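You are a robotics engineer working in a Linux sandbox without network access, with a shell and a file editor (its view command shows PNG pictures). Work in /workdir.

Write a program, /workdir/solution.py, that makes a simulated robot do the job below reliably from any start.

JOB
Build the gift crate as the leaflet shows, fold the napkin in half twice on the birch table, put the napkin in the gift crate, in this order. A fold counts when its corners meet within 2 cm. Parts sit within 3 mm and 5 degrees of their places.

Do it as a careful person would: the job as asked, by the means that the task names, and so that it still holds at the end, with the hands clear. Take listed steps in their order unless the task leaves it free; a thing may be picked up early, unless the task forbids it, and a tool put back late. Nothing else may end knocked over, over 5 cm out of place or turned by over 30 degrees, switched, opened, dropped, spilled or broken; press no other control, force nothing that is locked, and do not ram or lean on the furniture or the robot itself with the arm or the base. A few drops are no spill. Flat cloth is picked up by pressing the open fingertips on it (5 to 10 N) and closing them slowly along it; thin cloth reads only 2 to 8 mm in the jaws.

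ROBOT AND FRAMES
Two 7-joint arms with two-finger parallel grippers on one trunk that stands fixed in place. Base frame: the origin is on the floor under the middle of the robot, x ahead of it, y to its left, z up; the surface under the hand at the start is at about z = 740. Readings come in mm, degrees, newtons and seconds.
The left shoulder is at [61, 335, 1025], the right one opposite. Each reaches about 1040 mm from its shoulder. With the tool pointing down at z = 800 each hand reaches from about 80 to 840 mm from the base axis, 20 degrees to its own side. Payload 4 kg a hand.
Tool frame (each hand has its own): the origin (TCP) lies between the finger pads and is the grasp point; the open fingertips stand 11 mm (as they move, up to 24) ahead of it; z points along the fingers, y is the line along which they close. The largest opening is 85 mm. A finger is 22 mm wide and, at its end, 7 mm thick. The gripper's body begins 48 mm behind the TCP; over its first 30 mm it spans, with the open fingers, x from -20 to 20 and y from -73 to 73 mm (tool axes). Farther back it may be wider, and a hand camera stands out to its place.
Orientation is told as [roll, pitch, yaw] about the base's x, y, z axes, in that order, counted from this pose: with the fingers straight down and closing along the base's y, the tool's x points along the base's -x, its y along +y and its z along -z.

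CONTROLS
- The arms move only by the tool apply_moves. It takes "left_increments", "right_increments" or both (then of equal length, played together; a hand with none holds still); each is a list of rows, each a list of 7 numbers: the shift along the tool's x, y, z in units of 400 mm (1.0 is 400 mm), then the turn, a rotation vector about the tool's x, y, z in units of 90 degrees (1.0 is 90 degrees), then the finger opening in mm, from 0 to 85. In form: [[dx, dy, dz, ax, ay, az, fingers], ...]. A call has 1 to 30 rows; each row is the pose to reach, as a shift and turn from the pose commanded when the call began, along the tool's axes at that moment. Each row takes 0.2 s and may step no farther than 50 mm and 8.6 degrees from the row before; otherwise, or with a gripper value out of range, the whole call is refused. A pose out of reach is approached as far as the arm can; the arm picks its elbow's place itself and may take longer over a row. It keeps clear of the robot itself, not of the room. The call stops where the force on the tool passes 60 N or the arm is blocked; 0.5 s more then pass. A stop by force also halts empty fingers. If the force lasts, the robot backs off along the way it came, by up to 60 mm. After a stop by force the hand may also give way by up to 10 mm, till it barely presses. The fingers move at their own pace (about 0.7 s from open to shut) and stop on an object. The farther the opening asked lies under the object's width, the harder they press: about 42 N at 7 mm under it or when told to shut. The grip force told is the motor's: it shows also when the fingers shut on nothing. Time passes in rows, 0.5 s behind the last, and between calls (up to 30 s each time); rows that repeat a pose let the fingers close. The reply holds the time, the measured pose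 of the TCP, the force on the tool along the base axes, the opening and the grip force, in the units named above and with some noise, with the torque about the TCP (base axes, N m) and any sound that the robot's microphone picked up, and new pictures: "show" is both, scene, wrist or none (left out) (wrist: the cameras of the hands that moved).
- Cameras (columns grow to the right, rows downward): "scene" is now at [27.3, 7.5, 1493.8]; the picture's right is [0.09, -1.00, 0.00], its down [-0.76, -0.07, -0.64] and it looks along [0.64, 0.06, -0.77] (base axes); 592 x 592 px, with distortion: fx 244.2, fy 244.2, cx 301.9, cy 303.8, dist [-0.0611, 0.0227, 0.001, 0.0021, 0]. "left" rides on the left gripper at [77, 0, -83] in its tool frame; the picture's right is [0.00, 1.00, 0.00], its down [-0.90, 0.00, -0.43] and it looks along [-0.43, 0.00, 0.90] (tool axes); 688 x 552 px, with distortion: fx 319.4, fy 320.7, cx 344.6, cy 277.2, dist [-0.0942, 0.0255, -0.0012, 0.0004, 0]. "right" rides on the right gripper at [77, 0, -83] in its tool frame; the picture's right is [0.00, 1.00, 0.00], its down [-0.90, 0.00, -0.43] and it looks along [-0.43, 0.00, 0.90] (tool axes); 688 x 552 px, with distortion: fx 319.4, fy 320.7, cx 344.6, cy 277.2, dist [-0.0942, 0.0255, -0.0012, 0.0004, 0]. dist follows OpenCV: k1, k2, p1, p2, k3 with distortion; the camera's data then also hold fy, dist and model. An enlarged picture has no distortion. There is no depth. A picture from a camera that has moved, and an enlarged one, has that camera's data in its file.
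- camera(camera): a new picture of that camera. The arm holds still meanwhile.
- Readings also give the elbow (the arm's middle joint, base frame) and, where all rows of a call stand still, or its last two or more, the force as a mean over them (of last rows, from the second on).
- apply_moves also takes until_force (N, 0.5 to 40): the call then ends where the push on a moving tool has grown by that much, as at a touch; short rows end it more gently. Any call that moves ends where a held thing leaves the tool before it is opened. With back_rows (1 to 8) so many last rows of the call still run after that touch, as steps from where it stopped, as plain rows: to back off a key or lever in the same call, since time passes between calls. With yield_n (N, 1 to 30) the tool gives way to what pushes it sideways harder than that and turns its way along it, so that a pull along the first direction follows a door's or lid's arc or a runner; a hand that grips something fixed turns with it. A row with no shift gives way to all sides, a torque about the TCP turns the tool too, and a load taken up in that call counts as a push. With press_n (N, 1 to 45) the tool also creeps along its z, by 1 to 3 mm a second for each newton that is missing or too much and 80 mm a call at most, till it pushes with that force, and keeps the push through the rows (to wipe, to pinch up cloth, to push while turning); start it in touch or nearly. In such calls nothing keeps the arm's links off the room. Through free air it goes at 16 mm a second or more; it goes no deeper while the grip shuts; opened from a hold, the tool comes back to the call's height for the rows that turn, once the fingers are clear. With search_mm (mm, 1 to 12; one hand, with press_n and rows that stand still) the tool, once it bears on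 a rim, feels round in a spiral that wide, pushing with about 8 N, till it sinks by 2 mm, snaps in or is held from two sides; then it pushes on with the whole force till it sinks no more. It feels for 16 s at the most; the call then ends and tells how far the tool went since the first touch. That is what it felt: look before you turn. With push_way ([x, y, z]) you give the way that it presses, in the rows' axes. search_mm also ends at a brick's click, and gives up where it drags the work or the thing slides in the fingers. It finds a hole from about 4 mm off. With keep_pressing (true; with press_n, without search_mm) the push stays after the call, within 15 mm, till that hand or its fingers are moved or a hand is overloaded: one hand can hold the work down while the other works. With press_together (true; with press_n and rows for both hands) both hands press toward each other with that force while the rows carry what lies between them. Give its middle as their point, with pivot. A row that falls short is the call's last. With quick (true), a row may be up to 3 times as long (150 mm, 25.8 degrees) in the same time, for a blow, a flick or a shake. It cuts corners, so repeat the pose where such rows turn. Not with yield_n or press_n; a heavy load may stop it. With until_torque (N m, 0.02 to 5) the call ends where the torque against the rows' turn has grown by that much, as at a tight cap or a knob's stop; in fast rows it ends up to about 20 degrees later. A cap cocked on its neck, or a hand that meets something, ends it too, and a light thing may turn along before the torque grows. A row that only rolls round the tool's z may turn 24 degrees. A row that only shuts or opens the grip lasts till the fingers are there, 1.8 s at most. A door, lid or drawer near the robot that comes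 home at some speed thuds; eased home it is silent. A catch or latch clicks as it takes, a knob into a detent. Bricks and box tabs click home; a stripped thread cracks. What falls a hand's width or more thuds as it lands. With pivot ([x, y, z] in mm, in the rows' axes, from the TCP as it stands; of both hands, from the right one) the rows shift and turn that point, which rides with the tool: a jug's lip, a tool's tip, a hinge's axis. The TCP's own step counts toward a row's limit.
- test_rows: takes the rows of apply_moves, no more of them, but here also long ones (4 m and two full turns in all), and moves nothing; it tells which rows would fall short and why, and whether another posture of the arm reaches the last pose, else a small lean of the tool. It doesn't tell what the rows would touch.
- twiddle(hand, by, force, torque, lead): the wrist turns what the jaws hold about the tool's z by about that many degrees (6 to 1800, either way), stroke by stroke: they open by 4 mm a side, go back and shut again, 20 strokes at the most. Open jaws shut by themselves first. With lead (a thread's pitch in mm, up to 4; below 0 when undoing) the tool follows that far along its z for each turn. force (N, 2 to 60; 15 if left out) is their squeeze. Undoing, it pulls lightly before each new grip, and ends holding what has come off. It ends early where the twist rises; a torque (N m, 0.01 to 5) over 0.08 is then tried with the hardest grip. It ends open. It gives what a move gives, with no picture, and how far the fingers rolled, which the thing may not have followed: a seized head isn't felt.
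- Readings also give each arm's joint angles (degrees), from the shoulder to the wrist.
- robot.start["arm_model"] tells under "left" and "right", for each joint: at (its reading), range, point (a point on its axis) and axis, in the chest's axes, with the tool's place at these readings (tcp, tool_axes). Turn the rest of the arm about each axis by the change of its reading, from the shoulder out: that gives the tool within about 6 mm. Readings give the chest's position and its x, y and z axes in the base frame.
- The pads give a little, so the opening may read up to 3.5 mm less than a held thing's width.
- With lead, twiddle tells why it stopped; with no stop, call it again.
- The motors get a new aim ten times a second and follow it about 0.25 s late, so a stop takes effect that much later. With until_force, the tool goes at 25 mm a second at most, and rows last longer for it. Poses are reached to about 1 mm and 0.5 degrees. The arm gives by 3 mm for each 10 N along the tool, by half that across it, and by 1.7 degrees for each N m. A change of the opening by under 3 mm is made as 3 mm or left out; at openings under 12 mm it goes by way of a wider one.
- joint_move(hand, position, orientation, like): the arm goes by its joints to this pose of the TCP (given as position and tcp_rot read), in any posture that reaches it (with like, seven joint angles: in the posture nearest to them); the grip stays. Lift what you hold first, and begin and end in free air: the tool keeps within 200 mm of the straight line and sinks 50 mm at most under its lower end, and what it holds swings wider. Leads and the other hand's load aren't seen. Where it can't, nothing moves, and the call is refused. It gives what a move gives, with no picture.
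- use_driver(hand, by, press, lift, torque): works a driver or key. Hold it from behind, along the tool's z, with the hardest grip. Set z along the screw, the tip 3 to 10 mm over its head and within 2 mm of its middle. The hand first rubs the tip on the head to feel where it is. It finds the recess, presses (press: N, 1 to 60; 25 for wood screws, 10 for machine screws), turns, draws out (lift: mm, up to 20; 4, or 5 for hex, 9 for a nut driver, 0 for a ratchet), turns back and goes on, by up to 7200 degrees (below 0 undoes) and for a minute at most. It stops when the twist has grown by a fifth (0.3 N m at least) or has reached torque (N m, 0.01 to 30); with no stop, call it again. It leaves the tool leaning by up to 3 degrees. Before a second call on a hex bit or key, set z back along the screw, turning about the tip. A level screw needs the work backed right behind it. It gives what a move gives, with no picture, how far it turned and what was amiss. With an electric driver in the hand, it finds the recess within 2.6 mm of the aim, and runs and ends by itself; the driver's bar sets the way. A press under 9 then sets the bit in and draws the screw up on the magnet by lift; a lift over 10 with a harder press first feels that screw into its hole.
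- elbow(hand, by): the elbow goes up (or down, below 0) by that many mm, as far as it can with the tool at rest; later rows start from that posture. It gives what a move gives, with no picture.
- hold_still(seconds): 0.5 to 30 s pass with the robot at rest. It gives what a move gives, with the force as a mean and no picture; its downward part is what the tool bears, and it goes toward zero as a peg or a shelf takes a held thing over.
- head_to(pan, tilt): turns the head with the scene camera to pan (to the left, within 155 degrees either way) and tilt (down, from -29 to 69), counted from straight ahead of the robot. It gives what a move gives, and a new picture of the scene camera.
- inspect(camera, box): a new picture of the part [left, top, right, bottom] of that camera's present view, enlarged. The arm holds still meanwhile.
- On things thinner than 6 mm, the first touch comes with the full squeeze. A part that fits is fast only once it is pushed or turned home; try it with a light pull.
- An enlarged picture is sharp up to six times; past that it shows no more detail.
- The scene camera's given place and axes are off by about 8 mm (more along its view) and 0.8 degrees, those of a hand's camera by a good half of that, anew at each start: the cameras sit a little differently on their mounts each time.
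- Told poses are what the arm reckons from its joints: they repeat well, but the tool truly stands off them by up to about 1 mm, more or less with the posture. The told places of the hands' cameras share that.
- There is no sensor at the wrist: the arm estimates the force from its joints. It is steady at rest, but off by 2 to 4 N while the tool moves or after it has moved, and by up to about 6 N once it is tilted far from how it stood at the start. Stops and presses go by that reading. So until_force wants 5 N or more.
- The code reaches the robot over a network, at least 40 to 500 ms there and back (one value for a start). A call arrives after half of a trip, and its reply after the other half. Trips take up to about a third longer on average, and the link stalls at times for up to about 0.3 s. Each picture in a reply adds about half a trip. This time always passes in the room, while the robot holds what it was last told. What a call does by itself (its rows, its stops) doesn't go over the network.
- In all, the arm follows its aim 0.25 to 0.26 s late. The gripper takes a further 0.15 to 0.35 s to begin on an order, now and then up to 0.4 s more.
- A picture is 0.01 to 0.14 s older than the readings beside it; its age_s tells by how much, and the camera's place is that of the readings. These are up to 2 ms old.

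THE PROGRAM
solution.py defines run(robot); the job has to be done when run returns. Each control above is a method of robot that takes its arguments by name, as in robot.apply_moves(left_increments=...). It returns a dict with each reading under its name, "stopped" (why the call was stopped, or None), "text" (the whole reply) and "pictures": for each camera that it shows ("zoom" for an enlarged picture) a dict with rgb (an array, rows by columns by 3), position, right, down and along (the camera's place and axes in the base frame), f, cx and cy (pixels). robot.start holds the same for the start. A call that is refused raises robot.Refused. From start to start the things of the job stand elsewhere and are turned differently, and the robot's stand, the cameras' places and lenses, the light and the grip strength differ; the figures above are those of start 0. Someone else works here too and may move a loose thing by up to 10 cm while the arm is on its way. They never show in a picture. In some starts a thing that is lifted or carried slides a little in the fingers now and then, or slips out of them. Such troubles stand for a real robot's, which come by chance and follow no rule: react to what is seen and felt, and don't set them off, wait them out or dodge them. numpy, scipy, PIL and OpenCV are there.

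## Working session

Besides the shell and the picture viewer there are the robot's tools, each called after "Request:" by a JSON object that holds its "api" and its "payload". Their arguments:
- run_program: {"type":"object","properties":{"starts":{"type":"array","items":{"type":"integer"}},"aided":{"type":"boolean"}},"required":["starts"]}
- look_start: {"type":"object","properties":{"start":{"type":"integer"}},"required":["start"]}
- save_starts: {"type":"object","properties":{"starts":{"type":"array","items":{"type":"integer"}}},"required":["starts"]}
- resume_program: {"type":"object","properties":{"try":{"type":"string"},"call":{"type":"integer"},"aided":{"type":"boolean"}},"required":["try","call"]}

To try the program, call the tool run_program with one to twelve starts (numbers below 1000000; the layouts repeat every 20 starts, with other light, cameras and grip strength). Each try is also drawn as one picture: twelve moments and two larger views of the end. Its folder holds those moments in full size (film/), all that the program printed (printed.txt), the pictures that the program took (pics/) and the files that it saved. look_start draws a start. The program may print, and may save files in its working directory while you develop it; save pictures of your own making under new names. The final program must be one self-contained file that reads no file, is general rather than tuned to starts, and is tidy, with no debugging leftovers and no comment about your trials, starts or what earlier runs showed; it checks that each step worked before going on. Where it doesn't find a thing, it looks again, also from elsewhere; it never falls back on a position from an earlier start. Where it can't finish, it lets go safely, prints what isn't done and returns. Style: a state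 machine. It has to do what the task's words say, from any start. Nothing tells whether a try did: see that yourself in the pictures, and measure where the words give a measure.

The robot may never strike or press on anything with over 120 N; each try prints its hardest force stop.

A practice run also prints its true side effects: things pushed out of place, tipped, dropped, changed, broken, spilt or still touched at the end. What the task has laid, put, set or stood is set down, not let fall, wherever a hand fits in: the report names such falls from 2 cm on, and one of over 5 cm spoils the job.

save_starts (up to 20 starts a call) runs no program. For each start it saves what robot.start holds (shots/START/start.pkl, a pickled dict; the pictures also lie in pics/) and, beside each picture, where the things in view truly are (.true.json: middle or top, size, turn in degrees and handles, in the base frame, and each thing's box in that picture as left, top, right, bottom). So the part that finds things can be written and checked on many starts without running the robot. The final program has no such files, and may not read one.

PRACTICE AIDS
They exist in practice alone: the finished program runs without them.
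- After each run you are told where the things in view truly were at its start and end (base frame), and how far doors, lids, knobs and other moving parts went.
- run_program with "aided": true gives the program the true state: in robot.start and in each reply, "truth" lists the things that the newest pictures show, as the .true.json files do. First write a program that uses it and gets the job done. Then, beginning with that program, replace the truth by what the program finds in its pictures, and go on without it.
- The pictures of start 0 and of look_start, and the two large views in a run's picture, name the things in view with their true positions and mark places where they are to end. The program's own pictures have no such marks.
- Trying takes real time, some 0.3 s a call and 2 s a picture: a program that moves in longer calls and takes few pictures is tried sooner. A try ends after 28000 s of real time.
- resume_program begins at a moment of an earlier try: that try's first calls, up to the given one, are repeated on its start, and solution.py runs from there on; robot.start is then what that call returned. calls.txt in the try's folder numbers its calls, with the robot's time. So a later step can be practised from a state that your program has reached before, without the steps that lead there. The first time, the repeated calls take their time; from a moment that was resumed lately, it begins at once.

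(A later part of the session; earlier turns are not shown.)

View /workdir/v/a.png

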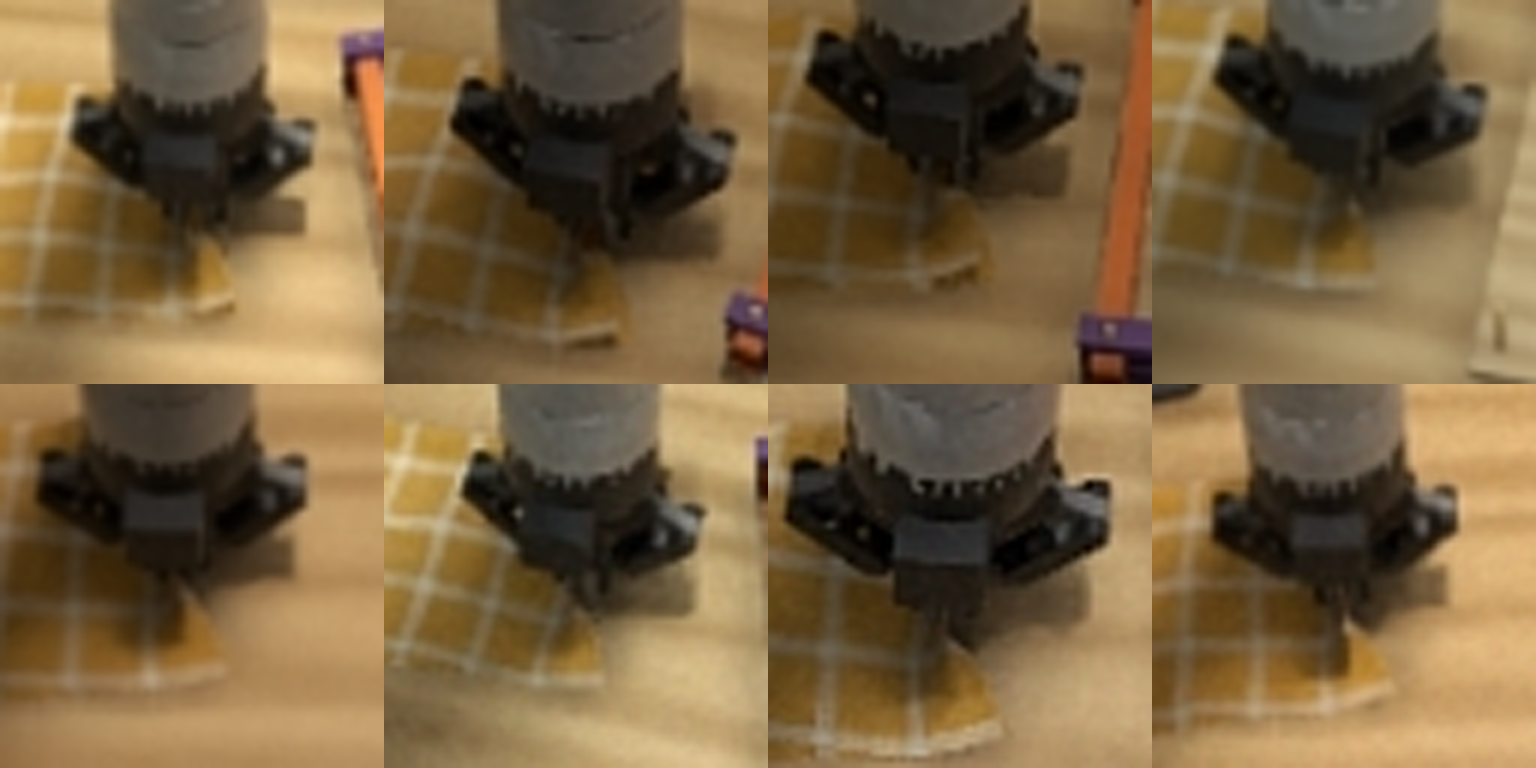

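```bash
cd /workdir; wc -l src/*; cat src/g_fold.py
```

```text
   370 src/a_core.py
   268 src/b_slats.py
   221 src/c_crate.py
   165 src/d_cloth.py
   396 src/f_build.py
   566 src/g_fold.py
   133 src/z_run.py
  2119 total


# ---------------------------------------------------------------- folding the napkin

LEAST_PINCH = 1.25      # the jaws read at least this much with a sure hold on the cloth
SPREAD_SIDE = 284.0     # the square to whose corners the fingertips draw the napkin

PINCH_OPENING, PINCH_PRESS = 33.0, 7.0
SHORT, NEARER, FLIP = 6, 7, 1
SKEW = (1, 1)
OVERHANG, FROM_CORNER = 28, 60
STRETCH, PINCH_INSETS, BRUSH = 9, (17, 20), 20
FOUR_LAYERS = (2.65, 6.0)


def rolled(yaw, roll):
    """The tool's axes with the fingers closing across a yaw, and the hand tipped to the left."""
    return turn(heading(yaw), -roll) @ tool_axes(yaw + 180)


def gap_between(first, second):
    """The least room between two hands at these poses."""
    a, b = (position + HAND_BALLS[:, :3] @ axes.T for position, axes in (first, second))
    return float((np.linalg.norm(a[:, None] - b, axis=-1) - HAND_BALLS[:, 3] - HAND_BALLS[:, 3:]).min())


class Carry:
    """Both hands with cloth between their fingertips.

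    A stop is their middle, then the yaw of the line from the right one to the left, and their span.
    """

    def __init__(self, left, right):
        self.hands = (left, right)
        self.stop = np.hstack([(left.tip + right.tip) / 2, yaw_of(left.tip - right.tip), dist(left.tip[:2], right.tip[:2])])
        self.own_axes = [turn(UP, -self.yaw) @ hand.axes for hand in self.hands]

    @property
    def middle(self):
        return self.stop[:3]

    @property
    def yaw(self):
        return self.stop[3]

    @property
    def span(self):
        return self.stop[4]

    def poses(self, stop):
        yaw, span = stop[3:]
        return [hand.within_reach(stop[:3] + heading(yaw) * hand.sign * span / 2, turn(UP, yaw) @ axes)
                for hand, axes in zip(self.hands, self.own_axes)]

    def go(self, *stops, step=12.0):
        """Through the stops; what a stop leaves out stays as it was."""
        poses = []
        for middle, *rest in stops:
            stop = np.array([*middle, *rest, *self.stop[3 + len(rest):]])
            count = int(max(dist(stop[:3], self.middle) / 45, abs(stop[3] - self.yaw) / 10)) + 1
            poses += [self.poses(between) for between in np.linspace(self.stop, stop, count + 1)[1:]]
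            self.stop = stop
        go_together(self.hands, poses, step)
        dbg('carried', self.stop.round(), [h.width for h in self.hands], [h.reply[h.side + '_ft_force'][1] for h in self.hands], tc(self.hands[0].robot) if self.stop[2] > 800 else '')

    @property
    def firm(self):
        return min(hand.width for hand in self.hands) > LEAST_PINCH


class Folder:
    """The states that fold the napkin and lay it in the crate. Each returns the state that follows."""

    def __init__(self, work):
        self.work, self.left, self.right = work, work.left, work.right
        self.hands = (self.left, self.right)
        self.near_edge = self.left_edge = None      # the table's
        self.lane = self.fold_lane = None           # the y at which the napkin is spread, and laid once folded
        self.tray = self.bundle = self.carry = None
        self.half = self.left_end = self.lies_at = self.off_middle = None
        self.folds = 0
        self.inset = 30.0                           # how far inside the half's end a fingertip holds it
        self.open_side = 180                        # the yaw toward which the quarter shows four loose edges

    # -- seeing

    def over_table(self, x, y, height):
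        return np.array([x, y, self.work.table_z + height])

    def from_edge(self, ahead, y, height):
        return self.over_table(self.near_edge + ahead, y, height)

    def travel(self, hand, pose, opening=None):
        self.work.travel(hand, pose, self.work.table_z + CARRY_HEIGHT, opening)

    def park_right(self):
        self.work.keep_posture(self.right)
        self.travel(self.right, (self.over_table(400, self.work.crate.middle[1] - 330, 320), tool_axes(-90)), 60)

    def look_at(self, point, yaw, distance, opening=85):
        self.travel(self.left, self.left.within_reach(point, tool_axes(yaw), distance), opening)
        return self.left.look()

    def cloth_in(self, view, height=2.0):
        work = self.work
        grid = Grid((self.near_edge - 30, work.crate.middle[1]), (self.near_edge + 600, self.left_edge + 70),
                    work.table_z + height, 1.0)
        return Cloth(view, grid, ~work.crate.covers(grid.points) & (work.stand.gap_to(grid.points) > 0))

    def survey(self, point, distance, height=2.0):
        """The napkin as the left hand sees it from above a place."""
        self.park_right()
        self.work.keep_posture(self.left)
        cloth = self.cloth_in(self.look_at(point - [0, 30, 0], 90, distance), height)
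        dbg('cam', cloth.view.picture['position'])
        dbg('survey', round(cloth.area), cloth.count, cloth.fields.shape[:2], cloth.middle.round(), round(cloth.yaw), round(cloth.size(cloth.ahead)), round(cloth.size(cloth.aside)), tl())
        return cloth

    # -- handling

    def on_table(self, hand, point, yaw, opening):
        """The pose with both open fingertips on the table; the hand leans if the arm needs it."""
        for lean in sorted(range(-30, 31, 2), key=abs):
            axes = tool_axes(yaw, lean)
            pose = (at_height(point, self.work.table_z) - axes[:, 2] * fingertip_reach(opening), axes)
            if hand.reaches(*pose):
                return pose
        raise Trouble("the napkin is out of reach")

    def hover(self, poses, opening):
        """Brings the hands over their poses, each from its own side."""
        room = max(0.0, 300 - (poses[0][0][1] - poses[1][0][1])) / 2
        dbg('hands gap', gap_between(*poses))
        for hand, (position, axes) in zip(self.hands, poses):
            beside = at_height(position, self.work.table_z + CARRY_HEIGHT) + [0, hand.sign * room, 0]
            self.travel(hand, hand.within_reach(beside, axes, 0), opening)
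        go_together(self.hands, [[raised(pose, 60) for pose in poses]], 25)

    def touch_down(self, poses, height):
        go_together(self.hands, [[raised(pose, height) for pose in poses]], 20)
        for hand, pose in zip(self.hands, poses):
            hand.settle(*raised(pose, height))
            hand.feel(*raised(pose, -8), 5)

    def pinch(self, cloth, points):
        """Presses the open fingertips on the cloth and shuts them along it in stages. Tells whether both hold it."""
        yaw = yaw_of(points[0] - points[1])
        dbg('pinch at', np.round(points, 1)[:, :2].tolist())
        poses = [self.on_table(hand, point, yaw + own, PINCH_OPENING)
                 for hand, point, own in zip(self.hands, points, (0, -180))]
        self.hover(poses, PINCH_OPENING)
        if not cloth.still_shows_in(self.left.look()):
            self.withdraw()
            return False
        self.touch_down(poses, 14)
        widths = [*np.linspace(PINCH_OPENING, 20, 6), 20, 20, 20, *np.linspace(20, 12, 6)[1:], *[12] * 4, *[0] * 5]
        rows = [[0.0] * 6 + [float(width)] for width in widths]
        reply = self.work.robot.apply_moves(left_increments=rows, right_increments=rows, press_n=PINCH_PRESS)
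        for hand in self.hands:
            hand.note(reply)
            hand.opening = 0.0
        dbg('pinch', [h.width for h in self.hands], tc(self.work.robot))
        self.carry = Carry(*self.hands)
        if not self.carry.firm:
            self.let_go()
            return False
        return True

    def shove_up(self, cloth, edge, outward, inset):
        """With one fingertip on the cloth, the other shoves its edge up against it. Tells whether they were there.

        The hand rolls as the fingers near each other, so that the outer one keeps to the table.
        """
        left, opening, thickness = self.left, inset + 10.0, 2.0
        level = self.on_table(left, edge, nearest_turn(yaw_of(outward) + 90, 180, 180), opening)[1]
        inner = at_height(edge - outward * inset, self.work.table_z + thickness)

        def pose_at(width):
            roll = turn(np.cross(UP, outward), np.degrees(np.arcsin(thickness / (width + 7))))
            return inner + roll @ (outward * width / 2 - level[:, 2] * fingertip_reach(width)), roll @ level

        start = pose_at(opening)
        self.travel(left, raised(start, 60), opening)
        if not cloth.still_shows_in(left.look()):
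            return False
        left.go(raised(start, 18), step=15)
        left.settle(*raised(start, 18))
        left.feel(*raised(start, -8), 5)
        widths = [opening, *np.linspace(opening, 12, int((opening - 12) / 3.2) + 1), *[12] * 3, *[0] * 5]
        rows = []
        for reached, left.opening in zip(widths, widths[1:]):
            position, axes = pose_at(max(reached, 12))
            rows.append(left.row((position + left.position - start[0], axes)))
        left.note(self.work.robot.apply_moves(left_increments=rows, press_n=PINCH_PRESS))
        dbg('plough', left.width, left.tip.round(1), tc(self.work.robot))
        return True

    def pat(self, middle, along):
        """Presses the open fingertips down along an edge of the cloth; the arm's give makes about 12 N of it."""
        left, axes = self.left, tool_axes(nearest_turn(yaw_of(along) + 90, 135, 180))
        poses = [left.within_reach(at_height(middle + along * offset, self.work.table_z), axes, fingertip_reach(PINCH_OPENING))
                 for offset in (45, 25, -35, -55)]
        self.work.travel(left, raised(poses[0], 32), min(left.position[2], poses[0][0][2] + 90), PINCH_OPENING)
        for pose in poses:
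            left.go(raised(pose, 32))
            left.command([raised(pose, height) for height in (20, 10, 4, *[-1.5] * 5, 8, 20, 32)])

    def withdraw(self):
        """Both hands up, then apart."""
        up = [hand.tip + UP * max(0.0, self.work.table_z + 95 - hand.tip[2]) for hand in self.hands]
        room = np.array([0, max(0.0, 260 - (up[0][1] - up[1][1])) / 2, 0])
        go_together(self.hands, [[hand.within_reach(tip + room * hand.sign * share, hand.axes)
                                  for hand, tip in zip(self.hands, up)] for share in (0, 1)], 20)

    def let_go(self, brush=UP):
        for hand in self.hands:
            hand.opening = 36.0
        command_all({hand: [hand.pose] * 3 for hand in self.hands})
        go_together(self.hands, [[(hand.position + brush, hand.axes) for hand in self.hands]], 6)
        self.withdraw()

    def draw_apart(self, starts, ends):
        """Presses the shut fingertips on two points of the cloth and slides them to others."""
        def poses_at(points, lean):
            return [hand.within_reach(at_height(point, self.work.table_z), turn(heading(0), -hand.sign * lean) @ tool_axes(yaw))
                    for hand, point, yaw in zip(self.hands, points, (150, -90))]

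        leans = [lean for lean in (0, 12, 24, 36) if gap_between(*poses_at(starts, lean)) > 0]
        if not leans:
            raise Trouble("the napkin's corners lie too close together")
        starts, ends = poses_at(starts, leans[0]), poses_at(ends, 0)
        self.hover(starts, 0)
        self.touch_down(starts, 28)
        ways = [hand.way(start, end) for hand, start, end in zip(self.hands, starts, ends)]
        count = int(max(max(dist(start[0], end[0]) / 12, angle / 5)
                        for start, end, (_, angle) in zip(starts, ends, ways))) + 1
        for shares in np.array_split(np.linspace(0, 1, count + 1)[1:], count // 26 + 1):
            if command_all({hand: [raised(pose_at(share), hand.tip[2] - self.work.table_z) for share in shares]
                            for hand, (pose_at, _) in zip(self.hands, ways)}, press_n=5):
                raise Interrupted(self.left.stopped)
        dbg('dragged', [h.tip.round() for h in self.hands])
        self.withdraw()

    def spread_corners(self):
        """The corners of the square to which the napkin is drawn, clear of the tray: two near, two far."""
        far = np.array([self.from_edge(318, self.lane + hand.sign * SPREAD_SIDE / 2, 0) for hand in self.hands])
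        while self.tray.gap_to(np.linspace(*far, 30)).min() < 24:
            far[:, 0] -= 1
        return far - [SPREAD_SIDE, 0, 0], far

    # -- states: out of the tray

    def get_to_know(self):
        """Sets the left camera right by the crate's pegs, and finds the table's edges."""
        work, left = self.work, self.left
        mark(work.robot, 'built')
        self.park_right()
        left.take_posture(self.over_table(430, 300, 320), 90)
        inside = self.over_table(420, work.crate.middle[1] + 370, 0)
        view = self.look_at(inside, 90, 360)
        view.cast = left.cast = colour_cast(view, inside)
        dbg('cast', left.cast)
        views = [self.look_at(work.crate.middle + UP * PEG_HEIGHT, yaw, distance, 0)
                 for yaw, distance in ((20, 330), (0, 140), (90, 230), (180, 130), (225, 310))]
        mount, stray = calibrate_on_pegs(views, work.crate)
        dbg('mount L', mount, stray)
        if stray > 1.2:
            left.take_posture(self.over_table(430, 400, 320), 90)
            work.locate_crate(self.right, len(LEAFLET), -90)
            return self.get_to_know
        left.mount = mount
        view.set_mount(mount)
        self.near_edge = inside[0] - table_edge(view, inside, heading(180), 245, 0.15)
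        inside = self.from_edge(170, inside[1] + 200, 0)
        self.left_edge = inside[1] + table_edge(view, inside, heading(90), 230, 0.08) - 4.5
        crate_end = work.crate.pegs()[:, 1].max() + 20
        self.lane = max(crate_end + 215, min(self.left_edge - 280, 335))
        self.fold_lane = max(crate_end + 205, 230)
        dbg('edges', self.near_edge, self.left_edge, self.lane)
        self.bundle = self.cloth_in(view, 25).middle
        return self.draw_out

    def draw_out(self):
        """Takes the bundle by a crest of its near edge and draws it out of the tray, toward the robot."""
        left = self.left
        view = self.look_at(at_height(self.bundle, self.work.table_z + TRAY_HEIGHT), 180, 200)
        cloth = self.cloth_in(view, 22)
        self.tray, fit = find_tray(view, at_height(cloth.middle, self.work.table_z + TRAY_HEIGHT), 25)
        ahead, aside = heading(self.tray.yaw), heading(self.tray.yaw + 90)
        dbg('tray', self.tray.middle, self.tray.yaw, fit, 'cloth', (cloth.middle - self.tray.middle) @ turn(UP, self.tray.yaw), cloth.yaw - self.tray.yaw, cloth.area)
        crest = self.tray.middle - ahead * 68 + aside * (14, -30, 55)[(self.work.visits["draw_out"] - 1) % 3]
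        axes = tool_axes(self.tray.yaw + 180)
        pose = left.within_reach(at_height(crest, self.work.table_z + 20), axes)
        self.travel(left, raised(pose, 70), 50)
        if not cloth.still_shows_in(left.look()):
            return self.take_stock
        left.go(pose, step=12)
        left.opening = 0.0
        left.note(self.work.robot.apply_moves(left_increments=[[0.0] * 6 + [float(w)] for w in (42, 34, 26, 18, 0, 0, 0)]))
        dbg('snatch', left.width)
        if left.width < LEAST_PINCH:
            left.grip(50)
            left.go(raised(pose, 70), step=18)
            return self.take_stock
        tips = [self.over_table(*crest[:2], 45), self.over_table(*(crest - ahead * 70)[:2], 35),
                self.from_edge(40, self.lane, 25), self.from_edge(40, self.lane, 5)]
        left.go(*(left.within_reach(tip, axes) for tip in tips), step=15)
        left.grip(40)
        left.go(left.within_reach(left.tip + UP * 90, axes), step=18)
        return self.spread_near

    def spread_near(self):
        """Draws the two near corners apart; where room is short, they go over the table's edge."""
        cloth = self.survey(self.from_edge(180, self.lane + 30, 0), 330)
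        if not cloth.found:
            return self.take_stock
        ends = self.spread_corners()[0]
        overhang = max(0.0, self.near_edge + 22 - ends[0, 0])
        starts = [cloth.farthest(yaw, 15, cloth.farthest(yaw, 15)[0] + overhang) for yaw in (125, 235)]
        lead = np.mean(starts, 0)[0] - cloth.farthest(180, 1)[0]
        dbg('lead', round(lead), round(overhang))
        ends[:, 0] = max(ends[0, 0] + overhang, self.near_edge + lead - 50)
        self.draw_apart(starts, ends)
        return self.spread_far

    def spread_far(self):
        """Draws the two far corners apart and away, which also rolls out what is tucked under at the near ones."""
        cloth = self.survey(self.from_edge(180, self.lane + 30, 0), 330)
        if not cloth.found:
            return self.take_stock
        self.draw_apart([cloth.farthest(yaw, 15) for yaw in (45, -45)], self.spread_corners()[1])
        return self.pinch_middle

    # -- states: the folds

    def pinch_middle(self):
        """Pinches the open napkin at both ends of its middle line."""
        cloth = self.survey(self.from_edge(170, self.lane, 0), 300)
        mark(self.work.robot, 'flat')
        rows, columns = cloth.fields.shape[:2]
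        hangs_over = cloth.border(cloth.middle, -cloth.ahead)[0] < self.near_edge + 12
        if columns != 8 or not 8 - hangs_over <= rows <= 8 or cloth.count < 46:
            return self.spread_near
        on_stripe = cloth.fields[-5:-3].mean(0)
        on_stripe = on_stripe[np.isfinite(on_stripe[:, 0])]
        if len(on_stripe) < 6:
            return self.spread_near
        to_hem = -cloth.ahead if hangs_over else cloth.to_hem(cloth.ahead)
        hem_beside, points = cloth.to_hem(cloth.aside), []
        for rough, outward, nearer, inset in zip(on_stripe[[-1, 0]], (cloth.aside, -cloth.aside), SKEW, PINCH_INSETS):
            middle = cloth.stripe(cloth.border(rough, outward) - outward * FIELD / 2, cloth.ahead)
            middle = middle + to_hem * STRIPE / 2 - cloth.ahead * nearer
            points.append(cloth.border(middle, outward) - outward * (inset - STRIPE * (hem_beside @ outward > 0)))
        return self.lay_half if self.pinch(cloth, points) else self.pinch_middle

    def lay_half(self):
        """Lifts the napkin, so that it hangs in halves, and draws it over the table's edge onto the top."""
        carry, start = self.carry, self.carry.middle
        carry.go((start + UP * 20, carry.yaw, min(309 + STRETCH - sum(PINCH_INSETS), carry.span + STRETCH)), (start + UP * 70,))
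        if not carry.firm:
            carry.go((start + UP * 5,))
            self.let_go()
            return self.spread_near
        carry.go((start + UP * 185,))
        carry.go((self.from_edge(-15, self.fold_lane, 185), 90), step=18)
        carry.go(*((self.from_edge(ahead, self.fold_lane, height),)
                   for ahead, height in ((-15, 60), (25, 25), (120, 14), (262, 6))))
        self.let_go(np.array([BRUSH, 0, 4]))
        self.lies_at, self.folds = self.from_edge(190, self.fold_lane, 0), 1
        return self.pinch_half

    def pinch_half(self):
        """Takes both layers of the half at the middle of its right end."""
        cloth = self.survey(self.lies_at, 260, 3)
        mark(self.work.robot, 'half')
        if cloth.folds != 1:
            return self.take_stock
        left, ahead, aside = self.left, cloth.ahead, cloth.aside
        self.work.progress = "the crate is built and the napkin is folded once"
        ends = []
        for outward in (aside, -aside):
            crease = cloth.border(cloth.middle + outward * 120, ahead)
            on_stripe = cloth.stripe(crease - ahead * 72, ahead)
            ends.append(cloth.border(on_stripe - ahead * 13, outward, 8))
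            dbg('top length', (crease - cloth.stripe(crease - ahead * 75, ahead)) @ ahead)
        ends[0] = ends[0] + aside * STRIPE * (cloth.to_hem(aside) @ aside > 0)
        recess = (cloth.stripe(ends[1] + aside * 39 - ahead * 12, aside) - ends[1]) @ aside - FIELD - STRIPE / 2
        dbg('ends', ends, 'recess', round(recess, 1))
        self.half, self.left_end = cloth, ends[0]
        if not self.shove_up(cloth, ends[1], -aside, self.inset + float(np.clip(recess, 0, 7)) / 2):
            return self.pinch_half
        if FOUR_LAYERS[0] < left.width < FOUR_LAYERS[1]:
            return self.lay_quarter
        self.inset = float(np.clip(self.inset + (2 if left.width < FOUR_LAYERS[1] else -2.5), 25, 34))
        left.grip(36)
        left.go(raised(left.pose, 40), step=12)
        self.pat(ends[1] + aside * 9, ahead)
        dbg('plough undone', tc(self.work.robot))
        return self.pinch_half

    def lay_quarter(self):
        """Carries the right end over to the left one, lets go, and strokes out the strip that was pinched."""
        left, ahead, aside = self.left, self.half.ahead, self.half.aside
        start, axes = left.tip, left.axes
        end = self.left_end - aside * (self.inset + SHORT) - ahead * NEARER
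        arc = [left.within_reach(at_height(start + (end - start) * share, self.work.table_z + height), axes)
               for share, height in ((0.04, 30), (0.25, 90), (0.5, 130), (0.6, 122), (0.8, 75), (0.93, 35), (1, 20))]
        left.go(*arc, step=12)
        dbg('over', left.width, tc(self.work.robot))
        left.grip(36)
        left.go(*(left.within_reach(left.tip + aside * out + UP * up, left.axes)
                  for out, up in ((20, 3), (35, 20), (35, 50))), step=10)
        dbg('QUARTER', tc(self.work.robot))
        self.folds = 2
        return self.smooth_quarter

    def smooth_quarter(self):
        """Pats down the edge that the fingers have bent up."""
        cloth = self.survey(self.left_end - self.half.aside * 45, 200, 5)
        self.pat(cloth.border(cloth.middle, cloth.aside, 50) - cloth.aside * 8, cloth.ahead)
        dbg('patted', 1, tc(self.work.robot))
        self.lies_at, self.open_side = cloth.middle, 180
        return self.slide_to_edge

    # -- states: into the crate

    def slide_to_edge(self):
        """Slides and turns the quarter under the open fingertips, till its open side stands out over the left edge."""
        left, opening, inset = self.left, 70.0, 55.0
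        cloth = self.survey(self.lies_at + [0, 30, 0], 200, 5)
        mark(self.work.robot, 'quarter')
        if not cloth.found or (self.open_side == 180 and cloth.folds != 2):
            return self.take_stock
        self.work.progress = "the crate is built and the napkin is folded twice"
        self.lies_at = cloth.middle
        facing = nearest_turn(cloth.yaw, self.open_side, 90)
        spot = cloth.border(cloth.middle, -heading(facing), 40) + heading(facing) * (QUARTER_SIDE - inset)
        goal = self.from_edge(125, self.left_edge + OVERHANG - inset, 5)
        start, end = (left.within_reach(point - UP * 2, tool_axes(yaw), fingertip_reach(opening))
                      for point, yaw in ((spot, facing), (goal, 90)))
        self.travel(left, raised(start, 60), opening)
        if not cloth.still_shows_in(left.look()):
            return self.slide_to_edge
        left.go(raised(start, 16), step=15)
        left.feel(*raised(start, -8), 5)
        left.command(left.path([raised(end, left.position[2] - start[0][2])], max(8.0, dist(spot, goal) / 28), 5), press_n=4)
        left.go(raised(left.pose, 70), step=12)
        dbg('slid', left.tip.round(), tc(self.work.robot))
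        self.lies_at, self.open_side = goal - [0, 20, 0], 90
        return self.take_by_faces

    def take_by_faces(self):
        """Grips what stands out over the edge, with one finger above it and one below."""
        left, opening = self.left, 56.0
        cloth = self.survey(self.lies_at, 200, 4)
        if not cloth.found:
            return self.take_stock
        self.lies_at = cloth.middle
        overhang = cloth.border(cloth.middle, -cloth.aside, 40)[1] + QUARTER_SIDE - self.left_edge
        dbg('overhang', overhang)
        if abs(overhang - OVERHANG) > 10 or abs(cloth.yaw) > 8:
            return self.slide_to_edge
        corner = cloth.border(cloth.middle + cloth.aside * 30, cloth.ahead, 20)
        edge = self.over_table(corner[0] - FROM_CORNER, self.left_edge, 0)
        self.off_middle, axes = edge[0] - cloth.middle[0], rolled(0, 45)

        def lower_tip_at(beyond, height, width=opening):
            return edge + [0, beyond, height] + axes @ [0, width / 2, -fingertip_reach(width)], axes

        self.travel(left, left.within_reach(edge + UP * 130, rolled(0, 0)), opening)
        if not cloth.still_shows_in(left.look()):
            return self.take_by_faces
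        left.go(lower_tip_at(38, 25), step=20)
        left.go(lower_tip_at(38, -32), step=10)
        if left.feel(*lower_tip_at(6, -32), 9):
            dbg('edge touched', st(left))
            edge[1] += left.position[1] - lower_tip_at(0, -32)[0][1]
        left.go(lower_tip_at(6, -4), step=5)
        rows = []
        for left.opening in (48, 40, 32, 24, 16, 12, 0, 0, 0):
            rows.append(left.row(lower_tip_at(6, 0, max(left.opening, 4))))
        left.note(self.work.robot.apply_moves(left_increments=rows))
        dbg('faces', left.width, left.tip - edge, left.reply['left_ft_force'], tc(self.work.robot))
        if left.width > 2.3:
            return self.lay_in_crate
        left.grip(opening)
        left.go(lower_tip_at(6, -32), lower_tip_at(38, -32), lower_tip_at(38, 25), step=10)
        return self.take_by_faces

    def lay_in_crate(self):
        """Hangs the quarter into the crate, with its crease on the right, and lays it down toward the left."""
        work, left, start = self.work, self.left, self.left.tip

        def over_crate(beside, height, roll=0, flip=None):
            yaw, flip = nearest_turn(work.crate.yaw, 0, 90), FLIP if flip is None else flip
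            tip = work.crate.middle + heading(yaw) * self.off_middle * (1 - 2 * flip) + heading(yaw + 90) * beside + UP * height
            return left.within_reach(tip, rolled(yaw + 180 * flip, roll * (1 - 2 * flip)))

        left.go(*(left.within_reach(start + [0, -back, up], rolled(0, roll))
                  for back, up, roll in ((4, 25, 45), (45, 100, 30), (100, 185, 0))), step=13)
        dbg('hang', left.width, tc(work.robot))
        left.go(over_crate(260, 195, flip=0), step=20)
        left.go(over_crate(160, 195), step=20)
        seen, fit = find_crate(left.look(), Grid(work.crate.middle - 260, work.crate.middle + 260, work.crate.middle[2], 2.5),
                               len(LEAFLET), work.crate.yaw)
        dbg('refind', seen.middle - work.crate.middle, seen.yaw - work.crate.yaw, fit)
        if fit > 0.5 and dist(seen.middle, work.crate.middle) > 12:
            work.crate = seen
        left.go(over_crate(-105, 195), step=20)
        dbg('hang', left.width, tc(work.robot))
        left.go(*(over_crate(*stop) for stop in ((-105, 170, 0), (-68, 138, 4), (-30, 100, 8), (10, 62, 11),
                                                 (44, 28, 15), (58, 9, 15))), step=12)
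        dbg('down', left.width, tc(work.robot))
        left.grip(20)
        left.go(over_crate(64, 19, 15), over_crate(64, 90, 15), step=8)
        dbg('IN', tc(work.robot), work.crate.middle, work.crate.yaw)
        return self.check_crate

    def check_crate(self):
        """The napkin has to lie flat between the walls, and these as they were built."""
        work = self.work
        view = self.look_at(work.crate.middle, 90, 200)
        dbg('cam', view.picture['position'])
        grid = Grid(work.crate.middle - 150, work.crate.middle + 150, work.crate.middle[2] + 5, 1.0)
        cloth = Cloth(view, grid, work.crate.covers(grid.points, -18))
        dbg('END', tl())
        dbg('in crate', cloth.area, cloth.count, cloth.size(cloth.ahead), cloth.size(cloth.aside))
        if not cloth.found:
            return self.take_stock
        work.note_progress("the napkin lies in the crate")
        return None

    # -- states: after a mishap

    def take_stock(self):
        """Looks for the napkin, and goes on from the shape in which it lies."""
        work = self.work
        cloth = self.survey(self.from_edge(240, self.lane + 30, 0), 370)
        if not cloth.found:
            return self.check_crate
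        if not self.tray or self.tray.gap_to(cloth.middle) < 0:
            self.bundle = cloth.middle
            return self.draw_out
        self.lies_at, self.folds = cloth.middle, cloth.folds if cloth.folds <= self.folds else 0
        return (self.spread_near, self.pinch_half, self.slide_to_edge)[self.folds]

    def recover(self):
        """After a stopped move: draws what is still held clear of the table's edges, and lets go."""
        work = self.work
        dbg(st(self.left)); dbg(st(self.right))
        dbg('int', [[l for l in h.reply['text'].split('\n') if 'row' in l] for h in self.hands], [h.look().width for h in self.hands])
        holding = [hand for hand in self.hands if hand.holds]
        if holding and self.tray:
            held = np.mean([hand.tip for hand in holding], 0)
            if held[0] < self.near_edge + 80 or held[1] > self.left_edge - 80:
                for hand in self.hands:
                    if not hand.holds:
                        work.reset_arm(hand)
                stops = (self.from_edge(60, self.fold_lane, max(25.0, held[2] - work.table_z)),
                         self.from_edge(120, self.fold_lane, 25), self.from_edge(280, self.fold_lane, 10))
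                go_together(holding, [[hand.within_reach(hand.tip + stop - held, hand.axes) for hand in holding]
                                      for stop in stops], 15)
        work.let_go_safely()
        for hand in self.hands:
            work.reset_arm(hand)
        return self.take_stock if self.lane else self.get_to_know
```

```bash
cd /workdir; cat src/z_run.py; cat dev/full; cat dev/sub.py; diff keep/src_138/g_fold.py src/g_fold.py | head -200
```

```text
# ---------------------------------------------------------------- the job

class Work:
    """The hands, and what is known of the table and the things on it."""

    def __init__(self, robot):
        self.robot = robot
        self.left, self.right = Hand(robot, "left"), Hand(robot, "right")
        self.table_z = 740.0
        self.stand = self.crate = None
        self.built = len(LEAFLET)
        self.progress = "nothing is built"
        self.visits = collections.Counter()

    def note_progress(self, text):
        self.progress = text
        self.visits.clear()
        dbg('==', text, self.right.reply['time_s'])

    def travel(self, hand, pose, lowest, opening=None, balls=HAND_BALLS):
        """To a pose, no lower than given on the way. Goes round the leaflet, and makes wide turns in the open."""
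        start, end = ((at_height(p, max(p[2], lowest)), axes) for p, axes in (hand.pose, pose))
        spin = abs(hand.wrist_yaw(end[1]) - hand.wrist_yaw(start[1]))
        stops = [start, end]
        if dist(start[0][:2], end[0][:2]) < 5 and hand.position[2] > pose[0][2] and dist(start[1], end[1]) < 0.1:
            stops = []
        elif self.stand:
            if spin > 60 and min(dist(p[:2], hand.shoulder[:2]) for p in (start[0], end[0])) < 320:
                open_spot = self.stand.in_front(np.array([450.0, end[0][1], max(start[0][2], end[0][2])]))
                stops = [start, (open_spot, start[1]), (open_spot, end[1]), end]
            gaps = [self.stand.gap_to_hand(*way, balls) for way in [start] + hand.path(stops, 15)]
            if min(gaps) < min(20, gaps[0] - 2, gaps[-1] - 2):
                stops[1:1] = [(self.stand.in_front(start[0]), start[1])]
                stops[-1:-1] = [(self.stand.in_front(end[0]), end[1])]
        hand.go(*stops, pose, opening=opening)

    def measure_crate(self, hand, view, guess, built, reach, pegs=(0, 1, 2, 3)):
        """Takes the crate's pose from its pegs, enlarging them if they are faint. Tells whether they showed."""
        crate, fits = fit_crate([view], guess, built, reach, pegs)
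        dbg('crate', crate.middle, round(crate.yaw, 2), fits)
        if np.median(fits) < 0.3 or (len(pegs) == 2 and fits.min() < 0.3):
            zooms = [hand.look_closer(view, np.array([foot, foot + UP * PEG_HEIGHT]), 60)
                     for foot in guess.pegs()[list(pegs)]]
            crate, fits = fit_crate(zooms, guess, built, reach, pegs)
            dbg('crate zoom', crate.middle, round(crate.yaw, 2), fits)
            if np.sort(fits)[len(pegs) // 4] < 0.22:
                return False
        self.crate = crate
        return True

    def locate_crate(self, hand, built, about_yaw, views=()):
        """Measures the crate from above; where it is not as last seen, looks for it. Returns the last picture."""
        stations = itertools.chain(views, STATIONS[1:] + STATIONS[:1])
        guess, reach = self.crate, 4
        while True:
            if guess:
                yaw = nearest_turn(guess.yaw, about_yaw, 90)
                self.travel(hand, (guess.middle + UP * 180, tool_axes(yaw)), self.table_z + CARRY_HEIGHT,
                            min(hand.opening, SLAT_OPENING))
                view = hand.look()
                if self.measure_crate(hand, view, guess, built, reach):
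                    return view
            view = next(stations, None)
            if view is None:
                raise Trouble("the crate was not found")
            if not isinstance(view, View):
                self.travel(hand, (np.array(view) + UP * self.table_z, tool_axes(-90)), self.table_z + CARRY_HEIGHT)
                view = hand.look()
            grid = Grid((200, -500), (720, 280), self.table_z + BASE_HEIGHT, 2.5)
            guess, fit = find_crate(view, grid, built, self.crate.yaw if self.crate else 0.0)
            dbg('find crate', guess.middle, guess.yaw, fit)
            guess, reach = (guess if fit > 0.25 else None), 10

    def reset_arm(self, hand):
        """Lifts a hand clear of everything, and brings its arm into the working posture on its own side."""
        height = self.table_z + 320
        for z in np.arange(hand.position[2], height, 60.0) + 60:
            hand.command(hand.path([hand.passable(at_height(hand.position, min(z, height)), hand.axes)], 20)[:30])
        home = np.array([440, 380 * hand.sign, height])
        try:
            hand.take_posture(home, 90 * hand.sign)
        except self.robot.Refused:
            hand.command(hand.path([(home, hand.axes)], 40)[:30])
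            hand.take_posture(home, 90 * hand.sign)

    def keep_posture(self, hand):
        """An elbow creeps inward from move to move; this brings it out again before the arm gets stuck."""
        if hand.joints[2] > 8:
            self.reset_arm(hand)

    def make_ready(self):
        """Brings the left hand out of the way and the right arm into its working posture."""
        self.left.rise(1060)
        self.left.go((np.array([400, 420, 1080.0]), tool_axes(40)))
        self.reset_arm(self.right)
        return Builder(self, Folder(self).get_to_know).get_to_know

    def recover(self):
        return self.make_ready

    def let_go_safely(self):
        """Sets down what the hands hold, opens them and lifts them."""
        holding = [hand for hand in (self.left, self.right) if hand.holds]
        for hand in holding * 3:
            if not hand.stopped:
                hand.feel(hand.position - UP * np.clip(hand.tip[2] - self.table_z - 4, 0, 120), hand.axes)
        for hand in holding:
            hand.grip(SLAT_OPENING)
        for hand in (self.left, self.right):
            hand.command(hand.path([raised(hand.pose, max(0.0, self.table_z + 130 - hand.position[2]))], 20))


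def run(robot):
    work = Work(robot)
    state = work.make_ready
    try:
        while state:
            work.visits[state.__name__] += 1
            if work.visits[state.__name__] > 8:
                raise Trouble(f"{state.__name__} keeps failing")
            try:
                dbg('-', state.__name__)
                state = state()
            except (Interrupted, robot.Refused) as why:
                dbg('INTERRUPTED', why, st(work.right))
                state = state.__self__.recover
        print("The crate is built and the folded napkin lies in it.")
    except Trouble as trouble:
        dbg('TROUBLE', trouble)
        work.let_go_safely()
        print(f"Not finished: {trouble}; {work.progress}.")
# usage: full "ORDER=..; VARS=.." ; full program, module constants overridden by layout
cd /workdir; (cat dev/layouts.py; cat <<'F'
_run=run
def run(robot):
    c=thing(robot.start,'gift crate') or thing(robot.camera(camera='scene'),'gift crate')
    k=min(LAYOUTS,key=lambda s:dist(LAYOUTS[s]['crate'][0][:2],c['centre'][:2]))
    V=VARS[(ORDER.index(k) if k in ORDER else 0)%len(VARS)]; globals().update(V); dbg('VAR',k,V)
    _run(robot)
F
echo "$1") > dev/evar.py; bash dev/mk evar
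def sub(path, old, new):
    s=open(path).read(); assert s.count(old)==1,(path,old,s.count(old)); open(path,'w').write(s.replace(old,new))
def between(path, a, b, new):
    s=open(path).read(); i=s.index(a); j=s.index(b,i) if b else len(s); assert s.count(a)==1,a; open(path,'w').write(s[:i]+new+s[j:])
A,B,C,D,Fb,G,Z=['src/'+n+'.py' for n in 'a_core b_slats c_crate d_cloth f_build g_fold z_run'.split()]
9c9
< GRIP_BACK, HALF_INSET, SHORT, NEARER, Q_BACK, QUARTER_INSET, END = 86, 30, 32, 7, 76, 43, 43
---
> SHORT, NEARER, FLIP = 6, 7, 1
12c12
< STRETCH, PINCH_INSETS, BRUSH, BY_STRIPE = 9, (17, 20), 20, True
---
> STRETCH, PINCH_INSETS, BRUSH = 9, (17, 20), 20
14d13
< HALF_PRESS, QUARTER_PRESS = (2, 7), (3, 7)
82a82
>         self.inset = 30.0                           # how far inside the half's end a fingertip holds it
169,170c169,170
<     def shove_up(self, cloth, edge, outward, yaw, inset, thickness, press, widths_ok):
<         """With one fingertip on the cloth, the other shoves its edge up against it. Tells whether four layers are held.
---
>     def shove_up(self, cloth, edge, outward, inset):
>         """With one fingertip on the cloth, the other shoves its edge up against it. Tells whether they were there.
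174,175c174,175
<         left, opening = self.left, inset + 10.0
<         level = self.on_table(left, edge, nearest_turn(yaw_of(outward) + 90, yaw, 180), opening)[1]
---
>         left, opening, thickness = self.left, inset + 10.0, 2.0
>         level = self.on_table(left, edge, nearest_turn(yaw_of(outward) + 90, 180, 180), opening)[1]
194c194
<         left.note(self.work.robot.apply_moves(left_increments=rows, press_n=press))
---
>         left.note(self.work.robot.apply_moves(left_increments=rows, press_n=PINCH_PRESS))
196,204c196
<         if widths_ok[0] < left.width < widths_ok[1]:
<             return True
<         left.grip(36)
<         left.go(raised(left.pose, 40), step=12)
<         along = np.cross(UP, outward)
<         self.pat([at_height(edge - outward * 9 + along * k, self.work.table_z) for k in (45, 25, -35, -55)],
<                  nearest_turn(yaw_of(outward), 135, 180))
<         dbg('plough undone', tc(self.work.robot))
<         return False
---
>         return True
206,209c198,202
<     def pat(self, points, yaw):
<         """Presses the open fingertips down at these points; the arm's give makes about 12 N of it."""
<         left = self.left
<         poses = [left.within_reach(point, tool_axes(yaw), fingertip_reach(PINCH_OPENING)) for point in points]
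---
>     def pat(self, middle, along):
>         """Presses the open fingertips down along an edge of the cloth; the arm's give makes about 12 N of it."""
>         left, axes = self.left, tool_axes(nearest_turn(yaw_of(along) + 90, 135, 180))
>         poses = [left.within_reach(at_height(middle + along * offset, self.work.table_z), axes, fingertip_reach(PINCH_OPENING))
>                  for offset in (45, 25, -35, -55)]
280c273
<         self.near_edge = inside[0] - table_edge(view, inside, heading(180), 245)
---
>         self.near_edge = inside[0] - table_edge(view, inside, heading(180), 245, 0.15)
282c275
<         self.left_edge = inside[1] + table_edge(view, inside, heading(90), 230) - 4.5
---
>         self.left_edge = inside[1] + table_edge(view, inside, heading(90), 230, 0.08) - 4.5
385c378
<         ahead, aside = cloth.ahead, cloth.aside
---
>         left, ahead, aside = self.left, cloth.ahead, cloth.aside
391c384
<             ends.append(cloth.border(on_stripe - ahead * (GRIP_BACK - 73) if BY_STRIPE else crease - ahead * GRIP_BACK, outward, 8))
---
>             ends.append(cloth.border(on_stripe - ahead * 13, outward, 8))
396,399c389,399
<         recess = float(np.clip(recess, 0, 7))
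<         self.half, self.left_end = cloth, ends[0] - aside * recess / 2
<         held = self.shove_up(cloth, ends[1], -aside, 180, HALF_INSET + recess, *HALF_PRESS, FOUR_LAYERS)
<         return self.lay_quarter if held else self.pinch_half
---
>         self.half, self.left_end = cloth, ends[0]
>         if not self.shove_up(cloth, ends[1], -aside, self.inset + float(np.clip(recess, 0, 7)) / 2):
>             return self.pinch_half
>         if FOUR_LAYERS[0] < left.width < FOUR_LAYERS[1]:
>             return self.lay_quarter
>         self.inset = float(np.clip(self.inset + (2 if left.width < FOUR_LAYERS[1] else -2.5), 25, 34))
>         left.grip(36)
>         left.go(raised(left.pose, 40), step=12)
>         self.pat(ends[1] + aside * 9, ahead)
>         dbg('plough undone', tc(self.work.robot))
>         return self.pinch_half
405c405
<         end = self.left_end - aside * SHORT - ahead * NEARER
---
>         end = self.left_end - aside * (self.inset + SHORT) - ahead * NEARER
420,421c420
<         edge = cloth.border(cloth.middle, cloth.aside, 50) - cloth.aside * 8
<         self.pat([at_height(edge + cloth.ahead * along, self.work.table_z) for along in (45, 25, -35, -55)], cloth.yaw + 90)
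---
>         self.pat(cloth.border(cloth.middle, cloth.aside, 50) - cloth.aside * 8, cloth.ahead)
433c432
<         if cloth.folds != 2:
---
>         if not cloth.found or (self.open_side == 180 and cloth.folds != 2):
438c437
<         spot = cloth.border(cloth.middle, heading(facing), 40) - heading(facing) * inset
---
>         spot = cloth.border(cloth.middle, -heading(facing), 40) + heading(facing) * (QUARTER_SIDE - inset)
456a456,457
>         if not cloth.found:
>             return self.take_stock
458c459
<         overhang = cloth.border(cloth.middle, cloth.aside, 40)[1] - self.left_edge
---
>         overhang = cloth.border(cloth.middle, -cloth.aside, 40)[1] + QUARTER_SIDE - self.left_edge
493,496c494,497
<         def over_crate(beside, height, roll=0):
<             yaw = nearest_turn(work.crate.yaw, 0, 90)
<             tip = work.crate.middle + heading(yaw) * self.off_middle + heading(yaw + 90) * beside + UP * height
<             return left.within_reach(tip, rolled(yaw, roll))
---
>         def over_crate(beside, height, roll=0, flip=None):
>             yaw, flip = nearest_turn(work.crate.yaw, 0, 90), FLIP if flip is None else flip
>             tip = work.crate.middle + heading(yaw) * self.off_middle * (1 - 2 * flip) + heading(yaw + 90) * beside + UP * height
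>             return left.within_reach(tip, rolled(yaw + 180 * flip, roll * (1 - 2 * flip)))
500a502
>         left.go(over_crate(260, 195, flip=0), step=20)
```

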